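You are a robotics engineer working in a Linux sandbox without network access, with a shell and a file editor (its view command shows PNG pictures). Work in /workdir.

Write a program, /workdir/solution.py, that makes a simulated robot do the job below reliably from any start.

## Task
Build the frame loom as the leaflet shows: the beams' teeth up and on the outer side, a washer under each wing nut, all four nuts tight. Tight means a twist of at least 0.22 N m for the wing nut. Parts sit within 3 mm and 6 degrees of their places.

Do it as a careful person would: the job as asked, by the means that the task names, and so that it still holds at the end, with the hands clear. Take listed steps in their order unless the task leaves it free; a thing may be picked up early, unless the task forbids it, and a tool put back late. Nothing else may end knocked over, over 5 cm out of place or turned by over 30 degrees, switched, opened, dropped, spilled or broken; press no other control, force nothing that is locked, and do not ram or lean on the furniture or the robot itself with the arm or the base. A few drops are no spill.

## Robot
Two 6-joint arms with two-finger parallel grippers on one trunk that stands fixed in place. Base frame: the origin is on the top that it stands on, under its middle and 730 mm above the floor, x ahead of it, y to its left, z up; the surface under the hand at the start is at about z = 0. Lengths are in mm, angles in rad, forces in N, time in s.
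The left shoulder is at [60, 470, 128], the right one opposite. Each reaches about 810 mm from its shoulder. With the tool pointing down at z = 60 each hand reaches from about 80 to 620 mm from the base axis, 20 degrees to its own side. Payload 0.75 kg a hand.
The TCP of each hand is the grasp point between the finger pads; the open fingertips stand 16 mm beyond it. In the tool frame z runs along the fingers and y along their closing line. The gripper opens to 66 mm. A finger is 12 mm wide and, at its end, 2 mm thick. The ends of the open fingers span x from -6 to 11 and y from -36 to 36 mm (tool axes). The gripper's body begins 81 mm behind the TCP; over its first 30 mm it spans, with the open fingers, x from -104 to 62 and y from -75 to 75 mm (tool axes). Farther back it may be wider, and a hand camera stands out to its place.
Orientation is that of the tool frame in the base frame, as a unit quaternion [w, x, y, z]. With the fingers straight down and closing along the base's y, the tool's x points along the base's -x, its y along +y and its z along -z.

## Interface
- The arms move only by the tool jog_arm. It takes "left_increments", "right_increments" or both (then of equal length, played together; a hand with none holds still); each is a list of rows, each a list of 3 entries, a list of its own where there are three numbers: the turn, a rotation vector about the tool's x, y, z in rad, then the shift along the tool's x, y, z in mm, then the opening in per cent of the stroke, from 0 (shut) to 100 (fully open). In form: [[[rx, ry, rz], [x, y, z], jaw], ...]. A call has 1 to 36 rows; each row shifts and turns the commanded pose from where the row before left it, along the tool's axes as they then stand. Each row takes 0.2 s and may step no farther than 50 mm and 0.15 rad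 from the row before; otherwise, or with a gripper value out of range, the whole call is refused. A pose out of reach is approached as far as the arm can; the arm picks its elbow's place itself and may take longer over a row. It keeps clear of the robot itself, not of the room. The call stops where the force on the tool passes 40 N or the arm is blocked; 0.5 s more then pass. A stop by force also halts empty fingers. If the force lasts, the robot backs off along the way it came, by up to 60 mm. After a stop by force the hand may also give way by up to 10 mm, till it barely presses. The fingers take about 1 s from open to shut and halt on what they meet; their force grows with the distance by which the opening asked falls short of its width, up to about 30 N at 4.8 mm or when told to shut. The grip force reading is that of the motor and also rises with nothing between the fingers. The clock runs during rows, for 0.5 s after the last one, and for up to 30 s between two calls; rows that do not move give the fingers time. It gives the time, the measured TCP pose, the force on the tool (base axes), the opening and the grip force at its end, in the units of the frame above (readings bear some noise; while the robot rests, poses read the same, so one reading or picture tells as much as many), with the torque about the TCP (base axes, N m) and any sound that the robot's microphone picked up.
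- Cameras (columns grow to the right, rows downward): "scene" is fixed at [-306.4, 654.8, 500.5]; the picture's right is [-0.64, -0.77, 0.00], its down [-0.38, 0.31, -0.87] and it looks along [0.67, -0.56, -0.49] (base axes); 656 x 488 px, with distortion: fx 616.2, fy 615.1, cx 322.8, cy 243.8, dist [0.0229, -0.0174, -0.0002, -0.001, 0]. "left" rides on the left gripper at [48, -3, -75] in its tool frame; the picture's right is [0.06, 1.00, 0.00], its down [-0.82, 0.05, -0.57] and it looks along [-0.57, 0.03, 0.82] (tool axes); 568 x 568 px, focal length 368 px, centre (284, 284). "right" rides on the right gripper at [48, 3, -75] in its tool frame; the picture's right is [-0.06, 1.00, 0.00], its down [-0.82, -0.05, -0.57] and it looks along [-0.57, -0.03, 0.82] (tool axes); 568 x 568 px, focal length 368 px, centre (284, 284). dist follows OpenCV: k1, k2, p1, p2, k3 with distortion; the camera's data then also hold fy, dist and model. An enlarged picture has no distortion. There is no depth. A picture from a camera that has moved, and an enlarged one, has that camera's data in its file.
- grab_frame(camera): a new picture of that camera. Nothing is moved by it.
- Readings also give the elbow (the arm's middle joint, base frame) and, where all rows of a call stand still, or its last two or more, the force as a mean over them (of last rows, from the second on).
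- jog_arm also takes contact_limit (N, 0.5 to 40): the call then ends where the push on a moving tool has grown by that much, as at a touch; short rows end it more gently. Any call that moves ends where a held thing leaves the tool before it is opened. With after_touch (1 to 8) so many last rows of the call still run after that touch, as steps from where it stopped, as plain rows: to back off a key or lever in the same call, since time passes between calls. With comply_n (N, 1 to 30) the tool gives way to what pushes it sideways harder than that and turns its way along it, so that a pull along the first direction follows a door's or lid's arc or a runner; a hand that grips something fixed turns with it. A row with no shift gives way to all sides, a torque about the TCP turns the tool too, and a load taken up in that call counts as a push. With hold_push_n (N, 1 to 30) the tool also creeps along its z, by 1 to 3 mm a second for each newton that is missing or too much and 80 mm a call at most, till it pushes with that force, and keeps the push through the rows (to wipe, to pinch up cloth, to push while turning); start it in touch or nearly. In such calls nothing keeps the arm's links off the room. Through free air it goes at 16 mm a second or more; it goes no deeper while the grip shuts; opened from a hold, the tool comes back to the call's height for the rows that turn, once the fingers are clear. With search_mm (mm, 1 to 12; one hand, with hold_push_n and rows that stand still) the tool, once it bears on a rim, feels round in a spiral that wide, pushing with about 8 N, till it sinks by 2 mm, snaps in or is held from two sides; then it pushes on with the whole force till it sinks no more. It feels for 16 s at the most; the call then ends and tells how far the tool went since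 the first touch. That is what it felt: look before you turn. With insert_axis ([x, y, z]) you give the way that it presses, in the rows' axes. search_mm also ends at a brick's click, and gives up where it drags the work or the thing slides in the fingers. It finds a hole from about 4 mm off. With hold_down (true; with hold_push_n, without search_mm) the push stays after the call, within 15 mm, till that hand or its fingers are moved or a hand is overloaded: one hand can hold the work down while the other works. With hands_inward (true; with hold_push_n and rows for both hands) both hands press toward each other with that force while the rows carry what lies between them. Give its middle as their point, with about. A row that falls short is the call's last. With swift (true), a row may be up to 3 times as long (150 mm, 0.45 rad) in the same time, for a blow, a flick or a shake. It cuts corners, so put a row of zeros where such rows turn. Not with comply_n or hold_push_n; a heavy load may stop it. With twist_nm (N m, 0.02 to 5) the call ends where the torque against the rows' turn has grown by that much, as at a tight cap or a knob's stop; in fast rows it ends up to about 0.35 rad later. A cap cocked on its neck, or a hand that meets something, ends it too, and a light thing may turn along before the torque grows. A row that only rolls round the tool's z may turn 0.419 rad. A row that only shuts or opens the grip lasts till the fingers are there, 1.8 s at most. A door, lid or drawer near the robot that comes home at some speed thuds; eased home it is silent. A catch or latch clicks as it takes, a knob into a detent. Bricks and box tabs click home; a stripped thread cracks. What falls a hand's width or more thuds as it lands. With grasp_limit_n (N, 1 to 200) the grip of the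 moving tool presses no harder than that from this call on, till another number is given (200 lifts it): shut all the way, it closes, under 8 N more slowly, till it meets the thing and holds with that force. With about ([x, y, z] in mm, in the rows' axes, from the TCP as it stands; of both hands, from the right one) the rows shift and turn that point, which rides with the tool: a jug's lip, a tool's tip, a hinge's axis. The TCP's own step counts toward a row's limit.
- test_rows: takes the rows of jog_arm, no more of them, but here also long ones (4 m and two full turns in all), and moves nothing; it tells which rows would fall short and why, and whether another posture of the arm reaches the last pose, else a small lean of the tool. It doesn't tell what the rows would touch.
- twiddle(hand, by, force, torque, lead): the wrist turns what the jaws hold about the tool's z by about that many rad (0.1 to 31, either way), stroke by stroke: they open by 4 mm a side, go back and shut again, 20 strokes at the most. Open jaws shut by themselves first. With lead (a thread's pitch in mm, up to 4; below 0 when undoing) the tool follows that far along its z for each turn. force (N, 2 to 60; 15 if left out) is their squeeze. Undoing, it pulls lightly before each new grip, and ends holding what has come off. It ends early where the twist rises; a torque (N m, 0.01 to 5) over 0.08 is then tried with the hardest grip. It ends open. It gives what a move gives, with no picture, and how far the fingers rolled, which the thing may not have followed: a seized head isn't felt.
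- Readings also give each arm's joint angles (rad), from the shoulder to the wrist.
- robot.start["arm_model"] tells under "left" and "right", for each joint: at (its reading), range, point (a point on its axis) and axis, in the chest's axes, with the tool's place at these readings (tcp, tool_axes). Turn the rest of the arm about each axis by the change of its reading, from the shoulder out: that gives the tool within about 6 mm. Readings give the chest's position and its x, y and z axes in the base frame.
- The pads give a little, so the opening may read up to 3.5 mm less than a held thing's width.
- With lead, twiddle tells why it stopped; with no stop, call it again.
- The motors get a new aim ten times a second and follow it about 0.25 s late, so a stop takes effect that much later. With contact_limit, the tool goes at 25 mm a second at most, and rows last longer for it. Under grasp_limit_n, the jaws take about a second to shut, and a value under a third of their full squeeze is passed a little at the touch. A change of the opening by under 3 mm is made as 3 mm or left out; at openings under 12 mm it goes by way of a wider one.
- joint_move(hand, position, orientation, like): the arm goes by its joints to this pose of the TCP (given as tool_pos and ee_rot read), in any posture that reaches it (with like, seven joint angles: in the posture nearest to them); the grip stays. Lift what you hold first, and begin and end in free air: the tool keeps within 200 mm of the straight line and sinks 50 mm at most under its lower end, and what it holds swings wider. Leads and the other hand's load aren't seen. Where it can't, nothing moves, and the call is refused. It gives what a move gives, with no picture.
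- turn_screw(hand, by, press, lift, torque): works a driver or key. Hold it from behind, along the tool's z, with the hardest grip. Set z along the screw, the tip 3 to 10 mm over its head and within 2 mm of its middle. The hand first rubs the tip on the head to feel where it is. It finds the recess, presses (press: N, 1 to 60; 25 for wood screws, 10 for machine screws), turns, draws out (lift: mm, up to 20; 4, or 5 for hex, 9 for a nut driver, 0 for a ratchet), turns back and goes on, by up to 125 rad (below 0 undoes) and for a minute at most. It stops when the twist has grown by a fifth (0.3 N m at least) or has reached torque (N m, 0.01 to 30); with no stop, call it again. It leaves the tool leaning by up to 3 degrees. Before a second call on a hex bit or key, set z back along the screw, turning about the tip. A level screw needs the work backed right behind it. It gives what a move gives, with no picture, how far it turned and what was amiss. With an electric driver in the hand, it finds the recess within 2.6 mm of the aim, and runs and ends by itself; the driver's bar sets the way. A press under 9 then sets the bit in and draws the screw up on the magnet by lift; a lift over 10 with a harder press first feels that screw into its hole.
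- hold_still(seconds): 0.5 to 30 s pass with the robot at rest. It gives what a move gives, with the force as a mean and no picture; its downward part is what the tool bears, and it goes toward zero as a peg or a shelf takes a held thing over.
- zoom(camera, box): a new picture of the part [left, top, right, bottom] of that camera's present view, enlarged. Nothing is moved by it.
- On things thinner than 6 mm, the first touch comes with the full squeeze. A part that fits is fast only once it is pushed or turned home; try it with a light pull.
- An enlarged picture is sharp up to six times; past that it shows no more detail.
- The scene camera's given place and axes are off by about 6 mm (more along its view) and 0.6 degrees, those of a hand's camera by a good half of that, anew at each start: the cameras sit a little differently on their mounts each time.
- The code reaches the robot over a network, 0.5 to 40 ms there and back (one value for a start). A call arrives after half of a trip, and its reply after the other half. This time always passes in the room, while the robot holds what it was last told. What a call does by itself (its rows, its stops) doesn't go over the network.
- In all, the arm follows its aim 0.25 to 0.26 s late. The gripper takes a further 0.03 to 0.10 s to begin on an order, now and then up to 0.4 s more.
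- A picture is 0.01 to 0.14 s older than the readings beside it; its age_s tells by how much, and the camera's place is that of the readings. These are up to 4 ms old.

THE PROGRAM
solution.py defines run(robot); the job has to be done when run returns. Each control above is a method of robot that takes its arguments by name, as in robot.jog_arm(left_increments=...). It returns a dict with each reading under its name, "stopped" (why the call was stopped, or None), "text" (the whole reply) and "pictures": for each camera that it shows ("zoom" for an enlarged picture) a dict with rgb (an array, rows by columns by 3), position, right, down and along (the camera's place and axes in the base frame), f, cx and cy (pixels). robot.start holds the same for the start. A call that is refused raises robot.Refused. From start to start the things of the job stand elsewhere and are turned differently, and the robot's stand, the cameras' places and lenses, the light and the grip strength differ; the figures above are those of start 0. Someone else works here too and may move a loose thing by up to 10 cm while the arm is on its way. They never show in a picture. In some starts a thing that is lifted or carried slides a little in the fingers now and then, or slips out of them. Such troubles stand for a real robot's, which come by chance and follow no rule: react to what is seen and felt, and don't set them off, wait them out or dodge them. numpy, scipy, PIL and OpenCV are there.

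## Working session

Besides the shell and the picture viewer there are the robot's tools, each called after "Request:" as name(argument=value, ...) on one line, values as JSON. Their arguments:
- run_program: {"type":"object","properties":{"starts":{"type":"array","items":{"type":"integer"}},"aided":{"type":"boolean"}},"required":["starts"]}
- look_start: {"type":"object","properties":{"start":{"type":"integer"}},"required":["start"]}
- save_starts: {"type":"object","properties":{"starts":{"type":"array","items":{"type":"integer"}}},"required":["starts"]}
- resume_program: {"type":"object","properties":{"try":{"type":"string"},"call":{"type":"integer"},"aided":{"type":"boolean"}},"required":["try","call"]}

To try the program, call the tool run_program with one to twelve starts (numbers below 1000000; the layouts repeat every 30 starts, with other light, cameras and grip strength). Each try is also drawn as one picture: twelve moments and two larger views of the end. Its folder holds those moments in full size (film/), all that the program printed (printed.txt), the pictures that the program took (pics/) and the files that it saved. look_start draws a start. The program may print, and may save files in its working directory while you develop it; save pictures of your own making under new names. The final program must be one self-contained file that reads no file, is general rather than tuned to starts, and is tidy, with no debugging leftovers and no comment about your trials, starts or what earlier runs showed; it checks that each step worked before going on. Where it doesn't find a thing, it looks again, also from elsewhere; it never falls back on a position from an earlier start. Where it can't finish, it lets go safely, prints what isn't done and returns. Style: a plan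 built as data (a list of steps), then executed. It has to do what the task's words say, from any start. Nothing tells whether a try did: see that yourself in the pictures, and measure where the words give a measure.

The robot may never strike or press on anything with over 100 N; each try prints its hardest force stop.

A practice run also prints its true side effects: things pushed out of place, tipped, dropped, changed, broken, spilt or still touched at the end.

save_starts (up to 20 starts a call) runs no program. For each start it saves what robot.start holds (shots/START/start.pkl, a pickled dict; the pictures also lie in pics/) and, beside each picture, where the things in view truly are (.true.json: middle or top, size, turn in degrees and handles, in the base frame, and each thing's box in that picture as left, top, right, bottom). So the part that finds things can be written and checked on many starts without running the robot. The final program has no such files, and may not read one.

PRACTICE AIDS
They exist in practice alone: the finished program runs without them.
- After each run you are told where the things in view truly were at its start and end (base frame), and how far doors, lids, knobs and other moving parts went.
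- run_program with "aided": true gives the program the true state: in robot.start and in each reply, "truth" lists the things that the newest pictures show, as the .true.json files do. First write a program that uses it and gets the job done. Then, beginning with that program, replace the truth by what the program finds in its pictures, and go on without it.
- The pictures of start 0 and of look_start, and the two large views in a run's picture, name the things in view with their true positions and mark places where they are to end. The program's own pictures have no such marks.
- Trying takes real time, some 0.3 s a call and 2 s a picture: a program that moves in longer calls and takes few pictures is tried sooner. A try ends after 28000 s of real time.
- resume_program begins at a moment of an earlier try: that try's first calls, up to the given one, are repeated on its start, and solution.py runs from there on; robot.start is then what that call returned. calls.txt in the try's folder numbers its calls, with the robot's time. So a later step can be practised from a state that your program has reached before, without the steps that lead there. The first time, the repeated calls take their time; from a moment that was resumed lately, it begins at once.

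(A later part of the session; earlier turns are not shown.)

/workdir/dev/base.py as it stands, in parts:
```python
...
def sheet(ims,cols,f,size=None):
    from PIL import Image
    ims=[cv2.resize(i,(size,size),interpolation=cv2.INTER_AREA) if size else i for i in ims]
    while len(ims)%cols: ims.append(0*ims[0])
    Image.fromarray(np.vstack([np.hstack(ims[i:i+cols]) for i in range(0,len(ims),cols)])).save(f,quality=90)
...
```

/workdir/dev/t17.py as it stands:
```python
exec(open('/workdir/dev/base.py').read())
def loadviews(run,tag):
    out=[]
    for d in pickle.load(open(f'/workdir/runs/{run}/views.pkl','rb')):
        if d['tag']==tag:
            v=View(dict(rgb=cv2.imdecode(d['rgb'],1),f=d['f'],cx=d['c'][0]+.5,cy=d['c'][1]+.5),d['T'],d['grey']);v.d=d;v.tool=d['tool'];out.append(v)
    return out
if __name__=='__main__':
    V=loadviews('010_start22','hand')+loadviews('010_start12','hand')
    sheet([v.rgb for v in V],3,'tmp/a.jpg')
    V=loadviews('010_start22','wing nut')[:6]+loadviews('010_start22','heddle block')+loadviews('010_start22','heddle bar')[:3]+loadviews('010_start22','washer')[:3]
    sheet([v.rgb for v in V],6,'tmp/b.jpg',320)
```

Request:
run_program(starts=[1,8,9,10,21,11,15,24,14,19], aided=true)

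```text
start 1: the program ran to its end; ended at 203 s after 114 calls; force stops 0; side effects: none; picture: runs/012_start1/film.png
truly, at the start (base frame, mm): loom frame middle [372.0, 112.0, 23.0], turned -94.0 degrees; warp beam middle [399.0, 312.0, 12.0], turned -87.0 degrees; warp beam middle [502.0, 377.0, 12.0], turned 83.0 degrees; washer middle [344.0, -128.0, 17.0], turned 90.0 degrees; washer middle [388.0, -128.0, 17.0], turned 90.0 degrees; washer middle [432.0, -128.0, 17.0], turned 90.0 degrees; washer middle [476.0, -128.0, 17.0], turned 90.0 degrees; heddle block middle [202.0, -67.0, 20.0], turned 84.0 degrees; heddle block middle [199.0, 16.0, 20.0], turned -13.0 degrees; heddle bar middle [358.0, 476.0, 12.0], turned 66.0 degrees; lease stick middle [122.0, 204.0, 5.0], turned 164.0 degrees; wing nut middle [296.0, -125.0, 7.0], turned -48.0 degrees; wing nut middle [389.0, -75.0, 7.0], turned 178.0 degrees; wing nut middle [254.0, -219.0, 7.0], turned 10.0 degrees; parts board middle [410.0, -160.0, 8.0], turned -90.0 degrees; leaflet middle [635.0, 98.0, 133.0], turned -91.0 degrees
truly, at the end (base frame, mm): loom frame middle [372.0, 112.0, 23.0], turned -94.0 degrees; warp beam middle [399.0, 312.0, 12.0], turned -87.0 degrees; warp beam middle [502.0, 377.0, 12.0], turned 83.0 degrees; washer middle [388.0, -128.0, 17.0], turned 90.0 degrees; washer middle [432.0, -128.0, 17.0], turned 90.0 degrees; washer middle [476.0, -128.0, 17.0], turned 90.0 degrees; heddle block middle [202.0, -67.0, 20.0], turned 84.0 degrees; heddle block middle [199.0, 16.0, 20.0], turned -13.0 degrees; heddle bar middle [358.0, 476.0, 12.0], turned 66.0 degrees; lease stick middle [122.0, 204.0, 5.0], turned 164.0 degrees; wing nut middle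 [389.0, -75.0, 7.0], turned 178.0 degrees; wing nut middle [254.0, -219.0, 7.0], turned 10.0 degrees; kit box lid flap middle [370.0, -458.0, 2.0], turned to 0.0 degrees (shut 90.0, open 0.0); kit box left lid wing middle [259.0, -546.0, 2.0], turned to 0.0 degrees (shut 90.0, open 0.0); kit box lid middle [370.0, -549.0, 2.0], turned to 0.0 degrees (shut 90.0, open 0.0); kit box left back ear middle [249.0, -646.0, 2.0], turned to 0.0 degrees (shut 90.0, open 0.0)
truly, parts that move: kit box lid flap turns from 90 (shut) to 0 (open) degrees: 0 at the start, 0 to 0 on the way, 0 at the end; kit box lid turns from 90 (shut) to 0 (open) degrees: 0 at the start, 0 to 0 on the way, 0 at the end; kit box left lid wing turns from 90 (shut) to 0 (open) degrees: 0 at the start, 0 to 0 on the way, 0 at the end; kit box left back ear turns from 90 (shut) to 0 (open) degrees: 0 at the start, 0 to 0 on the way, 0 at the end
202.5 [[296.0, -125.0, 7.0], [389.0, -75.0, 7.0], [254.0, -219.0, 7.0], [189.0, -174.0, 7.0], [635.0, 98.0, 133.0]]

start 8: the program ran to its end; ended at 200 s after 114 calls; force stops 0; side effects: none; picture: runs/012_start8/film.png
truly, at the start (base frame, mm): loom frame middle [389.0, 99.0, 23.0], turned -92.0 degrees; warp beam middle [230.0, 287.0, 12.0], turned -4.0 degrees; warp beam middle [424.0, 396.0, 12.0], turned -99.0 degrees; washer middle [362.0, -107.0, 17.0], turned 80.0 degrees; washer middle [405.0, -115.0, 17.0], turned 80.0 degrees; washer middle [449.0, -122.0, 17.0], turned 80.0 degrees; washer middle [492.0, -130.0, 17.0], turned 80.0 degrees; heddle block middle [225.0, -83.0, 20.0], turned 129.0 degrees; heddle block middle [217.0, -245.0, 20.0], turned 179.0 degrees; heddle bar middle [425.0, 477.0, 12.0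], turned 88.0 degrees; lease stick middle [124.0, 30.0, 5.0], turned 22.0 degrees; wing nut middle [298.0, -192.0, 7.0], turned 18.0 degrees; wing nut middle [402.0, -210.0, 15.0], turned 15.0 degrees; wing nut middle [557.0, -189.0, 7.0], turned 109.0 degrees; parts board middle [422.0, -150.0, 8.0], turned -100.0 degrees; leaflet middle [631.0, 100.0, 133.0], turned -91.0 degrees
truly, at the end (base frame, mm): loom frame middle [389.0, 99.0, 23.0], turned -92.0 degrees; warp beam middle [230.0, 287.0, 12.0], turned -4.0 degrees; warp beam middle [424.0, 396.0, 12.0], turned -99.0 degrees; washer middle [362.0, -107.0, 17.0], turned 80.0 degrees; washer middle [405.0, -115.0, 17.0], turned 80.0 degrees; washer middle [449.0, -122.0, 17.0], turned 80.0 degrees; washer middle [492.0, -130.0, 17.0], turned 80.0 degrees; heddle block middle [225.0, -83.0, 20.0], turned 129.0 degrees; heddle block middle [217.0, -245.0, 20.0], turned 179.0 degrees; lease stick middle [124.0, 30.0, 5.0], turned 22.0 degrees; wing nut middle [298.0, -192.0, 7.0], turned 18.0 degrees; wing nut middle [402.0, -210.0, 15.0], turned 15.0 degrees; wing nut middle [490.0, -248.0, 7.0], turned 93.0 degrees; wing nut middle [557.0, -189.0, 7.0], turned 109.0 degrees; kit box lid flap middle [370.0, -458.0, 2.0], turned to 0.0 degrees (shut 90.0, open 0.0); kit box left lid wing middle [260.0, -546.0, 2.0], turned to 0.0 degrees (shut 90.0, open 0.0)
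truly, parts that move: kit box lid flap turns from 90 (shut) to 0 (open) degrees: 0 at the start, 0 to 0 on the way, 0 at the end; kit box left lid wing turns from 90 (shut) to 0 (open) degrees: 0 at the start, 0 to 0 on the way, 0 at the end
200.3 [[298.0, -192.0, 7.0], [402.0, -210.0, 15.0], [557.0, -189.0, 7.0], [490.0, -248.0, 7.0], [631.0, 100.0, 133.0]]

start 9: the program ran to its end; ended at 202 s after 114 calls; force stops 0; side effects: none; picture: runs/012_start9/film.png
truly, at the start (base frame, mm): loom frame middle [404.0, 103.0, 23.0], turned -93.0 degrees; warp beam middle [379.0, 294.0, 12.0], turned -92.0 degrees; warp beam middle [407.0, 374.0, 12.0], turned -88.0 degrees; washer middle [296.0, -119.0, 17.0], turned 87.0 degrees; washer middle [340.0, -121.0, 17.0], turned 87.0 degrees; washer middle [384.0, -123.0, 17.0], turned 87.0 degrees; washer middle [428.0, -126.0, 17.0], turned 87.0 degrees; heddle block middle [166.0, 201.0, 20.0], turned 33.0 degrees; heddle block middle [193.0, 37.0, 20.0], turned -93.0 degrees; heddle bar middle [392.0, 486.0, 12.0], turned -96.0 degrees; lease stick middle [243.0, 198.0, 5.0], turned 2.0 degrees; wing nut middle [264.0, 93.0, 6.0], turned 9.0 degrees; wing nut middle [194.0, -88.0, 7.0], turned -17.0 degrees; wing nut middle [532.0, -190.0, 7.0], turned -7.0 degrees; parts board middle [361.0, -154.0, 8.0], turned -93.0 degrees; leaflet middle [632.0, 87.0, 133.0], turned -91.0 degrees
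truly, at the end (base frame, mm): loom frame middle [404.0, 103.0, 23.0], turned -93.0 degrees; warp beam middle [379.0, 294.0, 12.0], turned -92.0 degrees; warp beam middle [407.0, 374.0, 12.0], turned -88.0 degrees; washer middle [296.0, -119.0, 17.0], turned 87.0 degrees; washer middle [340.0, -121.0, 17.0], turned 87.0 degrees; washer middle [384.0, -123.0, 17.0], turned 87.0 degrees; washer middle [428.0, -126.0, 17.0], turned 87.0 degrees; heddle block middle [166.0, 201.0, 20.0], turned 33.0 degrees; heddle block middle [193.0, 37.0, 20.0], turned -93.0 degrees; heddle bar middle [392.0, 486.0, 12.0], turned -96.0 degrees; lease stick middle [243.0, 198.0, 5.0], turned 2.0 degrees; wing nut middle [264.0, 93.0, 6.0], turned 9.0 degrees; wing nut middle [392.0, -197.0, 15.0], turned -69.0 degrees; wing nut middle [194.0, -88.0, 7.0], turned -17.0 degrees; wing nut middle [532.0, -190.0, 7.0], turned -7.0 degrees; kit box lid flap middle [370.0, -458.0, 2.0], turned to 0.0 degrees (shut 90.0, open 0.0)
truly, parts that move: kit box left lid wing turns from 90 (shut) to 0 (open) degrees: 0 at the start, 0 to 0 on the way, 0 at the end; kit box lid turns from 90 (shut) to 0 (open) degrees: 0 at the start, 0 to 0 on the way, 0 at the end; kit box lid flap turns from 90 (shut) to 0 (open) degrees: 0 at the start, 0 to 0 on the way, 0 at the end
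201.8 [[264.0, 93.0, 6.0], [194.0, -88.0, 7.0], [532.0, -190.0, 7.0], [392.0, -197.0, 15.0], [632.0, 87.0, 133.0]]

start 10: the program ran to its end; ended at 199 s after 114 calls; force stops 0; side effects: none; picture: runs/012_start10/film.png
truly, at the start (base frame, mm): loom frame middle [396.0, 110.0, 23.0], turned -88.0 degrees; warp beam middle [423.0, 305.0, 12.0], turned -87.0 degrees; warp beam middle [458.0, 381.0, 12.0], turned -95.0 degrees; washer middle [344.0, -106.0, 17.0], turned 95.0 degrees; washer middle [388.0, -102.0, 17.0], turned 95.0 degrees; washer middle [432.0, -99.0, 17.0], turned 95.0 degrees; washer middle [476.0, -95.0, 17.0], turned 95.0 degrees; heddle block middle [116.0, 139.0, 20.0], turned -4.0 degrees; heddle block middle [214.0, -39.0, 20.0], turned 30.0 degrees; heddle bar middle [333.0, 474.0, 12.0], turned -69.0 degrees; lease stick middle [193.0, 159.0, 5.0], turned -169.0 degrees; wing nut middle [256.0, 88.0, 7.0], turned -111.0 degrees; wing nut middle [243.0, -136.0, 7.0], turned -45.0 degrees; wing nut middle [269.0, -247.0, 7.0], turned -105.0 degrees; parts board middle [413.0, -132.0, 8.0], turned -85.0 degrees; leaflet middle [625.0, 23.0, 133.0], turned -89.0 degrees
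truly, at the end (base frame, mm): loom frame middle [396.0, 110.0, 23.0], turned -88.0 degrees; warp beam middle [423.0, 305.0, 12.0], turned -87.0 degrees; warp beam middle [458.0, 381.0, 12.0], turned -95.0 degrees; washer middle [344.0, -106.0, 17.0], turned 95.0 degrees; washer middle [388.0, -102.0, 17.0], turned 95.0 degrees; washer middle [432.0, -99.0, 17.0], turned 95.0 degrees; washer middle [476.0, -95.0, 17.0], turned 95.0 degrees; heddle block middle [116.0, 139.0, 20.0], turned -4.0 degrees; heddle block middle [214.0, -39.0, 20.0], turned 30.0 degrees; heddle bar middle [333.0, 474.0, 12.0], turned -69.0 degrees; lease stick middle [193.0, 159.0, 5.0], turned -169.0 degrees; wing nut middle [256.0, 88.0, 7.0], turned -111.0 degrees; wing nut middle [243.0, -136.0, 7.0], turned -45.0 degrees; wing nut middle [436.0, -282.0, 7.0], turned -87.0 degrees; wing nut middle [269.0, -247.0, 7.0], turned -105.0 degrees; kit box left lid wing middle [260.0, -546.0, 2.0], turned to 0.0 degrees (shut 90.0, open 0.0)
truly, parts that move: kit box lid flap turns from 90 (shut) to 0 (open) degrees: 0 at the start, 0 to 0 on the way, 0 at the end; kit box lid turns from 90 (shut) to 0 (open) degrees: 0 at the start, 0 to 0 on the way, 0 at the end; kit box left lid wing turns from 90 (shut) to 0 (open) degrees: 0 at the start, 0 to 0 on the way, 0 at the end
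199.4 [[256.0, 88.0, 7.0], [243.0, -136.0, 7.0], [269.0, -247.0, 7.0], [436.0, -282.0, 7.0]]

start 21: the program ran to its end; ended at 201 s after 114 calls; force stops 0; side effects: none; picture: runs/012_start21/film.png
truly, at the start (base frame, mm): loom frame middle [395.0, 104.0, 23.0], turned -90.0 degrees; warp beam middle [332.0, 307.0, 12.0], turned -86.0 degrees; warp beam middle [526.0, 363.0, 12.0], turned -91.0 degrees; washer middle [320.0, -108.0, 17.0], turned 78.0 degrees; washer middle [363.0, -117.0, 17.0], turned 78.0 degrees; washer middle [406.0, -126.0, 17.0], turned 78.0 degrees; washer middle [449.0, -135.0, 17.0], turned 78.0 degrees; heddle block middle [377.0, -284.0, 20.0], turned 7.0 degrees; heddle block middle [126.0, -145.0, 20.0], turned -90.0 degrees; heddle bar middle [389.0, 424.0, 12.0], turned -81.0 degrees; lease stick middle [162.0, 56.0, 5.0], turned -61.0 degrees; wing nut middle [254.0, -108.0, 7.0], turned -99.0 degrees; wing nut middle [209.0, -83.0, 7.0], turned 150.0 degrees; wing nut middle [552.0, -154.0, 7.0], turned -115.0 degrees; parts board middle [378.0, -153.0, 8.0], turned -102.0 degrees; leaflet middle [622.0, 95.0, 133.0], turned -88.0 degrees
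truly, at the end (base frame, mm): loom frame middle [395.0, 104.0, 23.0], turned -90.0 degrees; warp beam middle [332.0, 307.0, 12.0], turned -86.0 degrees; warp beam middle [526.0, 363.0, 12.0], turned -91.0 degrees; washer middle [320.0, -108.0, 17.0], turned 78.0 degrees; washer middle [363.0, -117.0, 17.0], turned 78.0 degrees; washer middle [406.0, -126.0, 17.0], turned 78.0 degrees; washer middle [449.0, -135.0, 17.0], turned 78.0 degrees; heddle block middle [377.0, -284.0, 20.0], turned 7.0 degrees; heddle block middle [126.0, -145.0, 20.0], turned -90.0 degrees; lease stick middle [162.0, 56.0, 5.0], turned -61.0 degrees; wing nut middle [254.0, -108.0, 7.0], turned -99.0 degrees; wing nut middle [209.0, -83.0, 7.0], turned 150.0 degrees; wing nut middle [507.0, -268.0, 7.0], turned -115.0 degrees; wing nut middle [552.0, -154.0, 7.0], turned -115.0 degrees; kit box left lid wing middle [260.0, -546.0, 2.0], turned to 0.0 degrees (shut 90.0, open 0.0); kit box lid flap middle [370.0, -458.0, 2.0], turned to 0.0 degrees (shut 90.0, open 0.0)
truly, parts that move: kit box lid flap turns from 90 (shut) to 0 (open) degrees: 0 at the start, 0 to 0 on the way, 0 at the end; kit box left lid wing turns from 90 (shut) to 0 (open) degrees: 0 at the start, 0 to 0 on the way, 0 at the end
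201.3 [[254.0, -108.0, 7.0], [209.0, -83.0, 7.0], [552.0, -154.0, 7.0], [507.0, -268.0, 7.0], [622.0, 95.0, 133.0]]

start 11: the program ran to its end; ended at 204 s after 114 calls; force stops 0; side effects: none; picture: runs/012_start11/film.png
truly, at the start (base frame, mm): loom frame middle [383.0, 101.0, 23.0], turned -87.0 degrees; warp beam middle [310.0, 315.0, 12.0], turned -84.0 degrees; warp beam middle [379.0, 392.0, 12.0], turned -90.0 degrees; washer middle [347.0, -132.0, 17.0], turned 88.0 degrees; washer middle [391.0, -133.0, 17.0], turned 88.0 degrees; washer middle [435.0, -135.0, 17.0], turned 88.0 degrees; washer middle [479.0, -137.0, 17.0], turned 88.0 degrees; heddle block middle [161.0, -113.0, 20.0], turned -170.0 degrees; heddle block middle [659.0, -179.0, 20.0], turned 110.0 degrees; heddle bar middle [431.0, 453.0, 12.0], turned 91.0 degrees; lease stick middle [137.0, 84.0, 5.0], turned 159.0 degrees; wing nut middle [491.0, -176.0, 15.0], turned 44.0 degrees; wing nut middle [292.0, -180.0, 7.0], turned -119.0 degrees; wing nut middle [496.0, -285.0, 7.0], turned 154.0 degrees; wing nut middle [377.0, -77.0, 7.0], turned -13.0 degrees; parts board middle [412.0, -166.0, 8.0], turned -92.0 degrees
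truly, at the end (base frame, mm): loom frame middle [383.0, 101.0, 23.0], turned -87.0 degrees; warp beam middle [310.0, 315.0, 12.0], turned -84.0 degrees; warp beam middle [379.0, 392.0, 12.0], turned -90.0 degrees; washer middle [347.0, -132.0, 17.0], turned 88.0 degrees; washer middle [391.0, -133.0, 17.0], turned 88.0 degrees; washer middle [435.0, -135.0, 17.0], turned 88.0 degrees; washer middle [479.0, -137.0, 17.0], turned 88.0 degrees; heddle block middle [161.0, -113.0, 20.0], turned -170.0 degrees; heddle block middle [659.0, -179.0, 20.0], turned 110.0 degrees; heddle bar middle [431.0, 453.0, 12.0], turned 91.0 degrees; lease stick middle [137.0, 84.0, 5.0], turned 159.0 degrees; wing nut middle [491.0, -176.0, 15.0], turned 44.0 degrees; wing nut middle [292.0, -180.0, 7.0], turned -119.0 degrees; wing nut middle [496.0, -285.0, 7.0], turned 154.0 degrees; wing nut middle [377.0, -77.0, 7.0], turned -13.0 degrees; kit box left lid wing middle [260.0, -546.0, 2.0], turned to 0.0 degrees (shut 90.0, open 0.0)
truly, parts that move: kit box lid flap turns from 90 (shut) to 0 (open) degrees: 0 at the start, 0 to 0 on the way, 0 at the end; kit box left lid wing turns from 90 (shut) to 0 (open) degrees: 0 at the start, 0 to 0 on the way, 0 at the end
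204.3 [[491.0, -176.0, 15.0], [292.0, -180.0, 7.0], [496.0, -285.0, 7.0], [377.0, -77.0, 7.0], [631.0, 112.0, 133.0]]

start 15: the program ran to its end; ended at 203 s after 114 calls; force stops 0; side effects: none; picture: runs/012_start15/film.png
truly, at the start (base frame, mm): loom frame middle [293.0, 152.0, 23.0], turned -84.0 degrees; warp beam middle [337.0, 359.0, 12.0], turned 86.0 degrees; warp beam middle [428.0, 422.0, 12.0], turned -86.0 degrees; washer middle [299.0, -84.0, 17.0], turned 98.0 degrees; washer middle [343.0, -78.0, 17.0], turned 98.0 degrees; washer middle [387.0, -72.0, 17.0], turned 98.0 degrees; washer middle [430.0, -66.0, 17.0], turned 98.0 degrees; heddle block middle [402.0, -230.0, 20.0], turned -152.0 degrees; heddle block middle [131.0, -214.0, 20.0], turned -164.0 degrees; heddle bar middle [406.0, 508.0, 12.0], turned -106.0 degrees; lease stick middle [64.0, 169.0, 5.0], turned 5.0 degrees; wing nut middle [278.0, -152.0, 7.0], turned -110.0 degrees; wing nut middle [463.0, -128.0, 9.0], turned -86.0 degrees; wing nut middle [153.0, -147.0, 7.0], turned 83.0 degrees; wing nut middle [401.0, -115.0, 15.0], turned 108.0 degrees; parts board middle [369.0, -107.0, 8.0], turned -82.0 degrees
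truly, at the end (base frame, mm): loom frame middle [293.0, 152.0, 23.0], turned -84.0 degrees; warp beam middle [337.0, 359.0, 12.0], turned 86.0 degrees; warp beam middle [428.0, 422.0, 12.0], turned -86.0 degrees; washer middle [299.0, -84.0, 17.0], turned 98.0 degrees; washer middle [343.0, -78.0, 17.0], turned 98.0 degrees; washer middle [387.0, -72.0, 17.0], turned 98.0 degrees; washer middle [430.0, -66.0, 17.0], turned 98.0 degrees; heddle block middle [402.0, -230.0, 20.0], turned -152.0 degrees; heddle block middle [131.0, -214.0, 20.0], turned -164.0 degrees; heddle bar middle [406.0, 508.0, 12.0], turned -106.0 degrees; lease stick middle [64.0, 169.0, 5.0], turned 5.0 degrees; wing nut middle [278.0, -152.0, 7.0], turned -110.0 degrees; wing nut middle [463.0, -128.0, 9.0], turned -86.0 degrees; wing nut middle [153.0, -147.0, 7.0], turned 83.0 degrees; wing nut middle [401.0, -115.0, 15.0], turned 108.0 degrees; kit box lid flap middle [320.0, -408.0, 2.0], turned to 0.0 degrees (shut 90.0, open 0.0)
truly, parts that move: kit box lid flap turns from 90 (shut) to 0 (open) degrees: 0 at the start, 0 to 0 on the way, 0 at the end; kit box lid turns from 90 (shut) to 0 (open) degrees: 0 at the start, 0 to 0 on the way, 0 at the end
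203.1 [[278.0, -152.0, 7.0], [463.0, -128.0, 9.0], [153.0, -147.0, 7.0], [401.0, -115.0, 15.0], [577.0, 170.0, 133.0], [591.0, -635.0, 133.0]]

start 24: the program ran to its end; ended at 202 s after 113 calls; force stops 0; side effects: none; picture: runs/012_start24/film.png
truly, at the start (base frame, mm): loom frame middle [402.0, 106.0, 23.0], turned -86.0 degrees; warp beam middle [393.0, 320.0, 12.0], turned -90.0 degrees; warp beam middle [440.0, 374.0, 12.0], turned -94.0 degrees; washer middle [370.0, -122.0, 17.0], turned 87.0 degrees; washer middle [414.0, -125.0, 17.0], turned 87.0 degrees; washer middle [458.0, -127.0, 17.0], turned 87.0 degrees; washer middle [501.0, -129.0, 17.0], turned 87.0 degrees; heddle block middle [276.0, -264.0, 20.0], turned -52.0 degrees; heddle block middle [122.0, -116.0, 20.0], turned 84.0 degrees; heddle bar middle [406.0, 447.0, 12.0], turned -80.0 degrees; lease stick middle [184.0, 60.0, 5.0], turned -170.0 degrees; wing nut middle [381.0, -79.0, 7.0], turned -155.0 degrees; wing nut middle [202.0, -103.0, 7.0], turned 112.0 degrees; wing nut middle [243.0, -125.0, 7.0], turned -95.0 degrees; wing nut middle [263.0, 16.0, 7.0], turned -78.0 degrees; parts board middle [434.0, -158.0, 8.0], turned -93.0 degrees
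truly, at the end (base frame, mm): loom frame middle [402.0, 106.0, 23.0], turned -86.0 degrees; warp beam middle [393.0, 320.0, 12.0], turned -90.0 degrees; warp beam middle [440.0, 374.0, 12.0], turned -94.0 degrees; washer middle [370.0, -122.0, 17.0], turned 87.0 degrees; washer middle [414.0, -125.0, 17.0], turned 87.0 degrees; washer middle [458.0, -127.0, 17.0], turned 87.0 degrees; washer middle [501.0, -129.0, 17.0], turned 87.0 degrees; heddle block middle [276.0, -264.0, 20.0], turned -52.0 degrees; heddle block middle [122.0, -116.0, 20.0], turned 84.0 degrees; heddle bar middle [406.0, 447.0, 12.0], turned -80.0 degrees; lease stick middle [184.0, 60.0, 5.0], turned -170.0 degrees; wing nut middle [381.0, -79.0, 7.0], turned -155.0 degrees; wing nut middle [202.0, -103.0, 7.0], turned 112.0 degrees; wing nut middle [243.0, -125.0, 7.0], turned -95.0 degrees; wing nut middle [263.0, 16.0, 7.0], turned -78.0 degrees; kit box lid flap middle [370.0, -458.0, 2.0], turned to 0.0 degrees (shut 90.0, open 0.0)
truly, parts that move: kit box lid flap turns from 90 (shut) to 0 (open) degrees: 0 at the start, 0 to 0 on the way, 0 at the end
201.8 [[381.0, -79.0, 7.0], [202.0, -103.0, 7.0], [243.0, -125.0, 7.0], [263.0, 16.0, 7.0], [641.0, 98.0, 133.0]]

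start 14: the program ran to its end; ended at 200 s after 114 calls; force stops 0; side effects: none; picture: runs/012_start14/film.png
truly, at the start (base frame, mm): loom frame middle [396.0, 214.0, 23.0], turned -88.0 degrees; warp beam middle [402.0, 407.0, 12.0], turned -93.0 degrees; warp beam middle [257.0, 570.0, 12.0], turned 90.0 degrees; washer middle [352.0, -18.0, 17.0], turned 81.0 degrees; washer middle [395.0, -25.0, 17.0], turned 81.0 degrees; washer middle [439.0, -31.0, 17.0], turned 81.0 degrees; washer middle [482.0, -38.0, 17.0], turned 81.0 degrees; heddle block middle [133.0, 0.0, 20.0], turned 62.0 degrees; heddle block middle [264.0, 155.0, 20.0], turned 88.0 degrees; heddle bar middle [336.0, 482.0, 12.0], turned -79.0 degrees; lease stick middle [132.0, 282.0, 5.0], turned -47.0 degrees; wing nut middle [248.0, -140.0, 7.0], turned 28.0 degrees; wing nut middle [473.0, -93.0, 15.0], turned -129.0 degrees; wing nut middle [486.0, -180.0, 7.0], turned 27.0 degrees; wing nut middle [226.0, 28.0, 7.0], turned -169.0 degrees; parts board middle [412.0, -60.0, 8.0], turned -99.0 degrees
truly, at the end (base frame, mm): loom frame middle [396.0, 214.0, 23.0], turned -88.0 degrees; warp beam middle [402.0, 407.0, 12.0], turned -93.0 degrees; warp beam middle [257.0, 570.0, 12.0], turned 90.0 degrees; washer middle [352.0, -18.0, 17.0], turned 81.0 degrees; washer middle [395.0, -25.0, 17.0], turned 81.0 degrees; washer middle [439.0, -31.0, 17.0], turned 81.0 degrees; washer middle [482.0, -38.0, 17.0], turned 81.0 degrees; heddle block middle [133.0, 0.0, 20.0], turned 62.0 degrees; heddle block middle [264.0, 155.0, 20.0], turned 88.0 degrees; heddle bar middle [336.0, 482.0, 12.0], turned -79.0 degrees; lease stick middle [132.0, 282.0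, 5.0], turned -47.0 degrees; wing nut middle [248.0, -140.0, 7.0], turned 28.0 degrees; wing nut middle [473.0, -93.0, 15.0], turned -129.0 degrees; wing nut middle [486.0, -180.0, 7.0], turned 27.0 degrees; wing nut middle [226.0, 28.0, 7.0], turned -169.0 degrees; kit box left lid wing middle [259.0, -446.0, 2.0], turned to 0.0 degrees (shut 90.0, open 0.0)
truly, parts that move: kit box lid flap turns from 90 (shut) to 0 (open) degrees: 0 at the start, 0 to 0 on the way, 0 at the end; kit box lid turns from 90 (shut) to 0 (open) degrees: 0 at the start, 0 to 0 on the way, 0 at the end; kit box left lid wing turns from 90 (shut) to 0 (open) degrees: 0 at the start, 0 to 0 on the way, 0 at the end
199.8 [[248.0, -140.0, 7.0], [473.0, -93.0, 15.0], [486.0, -180.0, 7.0], [226.0, 28.0, 7.0], [636.0, 218.0, 133.0]]

start 19: the program ran to its end; ended at 202 s after 114 calls; force stops 0; side effects: none; picture: runs/012_start19/film.png
truly, at the start (base frame, mm): loom frame middle [394.0, 126.0, 23.0], turned -89.0 degrees; warp beam middle [390.0, 309.0, 12.0], turned -90.0 degrees; warp beam middle [198.0, 203.0, 12.0], turned 3.0 degrees; washer middle [318.0, -129.0, 17.0], turned 100.0 degrees; washer middle [362.0, -121.0, 17.0], turned 100.0 degrees; washer middle [405.0, -113.0, 17.0], turned 100.0 degrees; washer middle [448.0, -105.0, 17.0], turned 100.0 degrees; heddle block middle [504.0, -290.0, 20.0], turned -10.0 degrees; heddle block middle [235.0, -140.0, 20.0], turned 45.0 degrees; heddle bar middle [500.0, 469.0, 12.0], turned 66.0 degrees; lease stick middle [265.0, 400.0, 5.0], turned 75.0 degrees; wing nut middle [226.0, -254.0, 7.0], turned -36.0 degrees; wing nut middle [352.0, -238.0, 7.0], turned 173.0 degrees; wing nut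 middle [333.0, -84.0, 9.0], turned -107.0 degrees; wing nut middle [196.0, -52.0, 7.0], turned 31.0 degrees; parts board middle [389.0, -149.0, 8.0], turned -80.0 degrees
truly, at the end (base frame, mm): loom frame middle [394.0, 126.0, 23.0], turned -89.0 degrees; warp beam middle [390.0, 309.0, 12.0], turned -90.0 degrees; warp beam middle [198.0, 203.0, 12.0], turned 3.0 degrees; washer middle [318.0, -129.0, 17.0], turned 100.0 degrees; washer middle [362.0, -121.0, 17.0], turned 100.0 degrees; washer middle [405.0, -113.0, 17.0], turned 100.0 degrees; washer middle [448.0, -105.0, 17.0], turned 100.0 degrees; heddle block middle [504.0, -290.0, 20.0], turned -10.0 degrees; heddle block middle [235.0, -140.0, 20.0], turned 45.0 degrees; heddle bar middle [500.0, 469.0, 12.0], turned 66.0 degrees; lease stick middle [265.0, 400.0, 5.0], turned 75.0 degrees; wing nut middle [226.0, -254.0, 7.0], turned -36.0 degrees; wing nut middle [352.0, -238.0, 7.0], turned 173.0 degrees; wing nut middle [333.0, -84.0, 9.0], turned -107.0 degrees; wing nut middle [196.0, -52.0, 7.0], turned 31.0 degrees; kit box lid flap middle [370.0, -458.0, 2.0], turned to 0.0 degrees (shut 90.0, open 0.0)
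truly, parts that move: kit box lid flap turns from 90 (shut) to 0 (open) degrees: 0 at the start, 0 to 0 on the way, 0 at the end
201.5 [[226.0, -254.0, 7.0], [352.0, -238.0, 7.0], [333.0, -84.0, 9.0], [196.0, -52.0, 7.0], [624.0, 125.0, 133.0]]
```

```bash
cd /workdir; cat > dev/t27.py <<'E'
exec(open('/workdir/dev/t17.py').read().split("if __name__")[0])
V=loadviews('012_start11','survey')
sheet([v.rgb for v in V[:7]+V[9:10]+V[16:24]],4,'tmp/a.jpg',330)
E
python dev/t27.py
```

```text
(no output)
```

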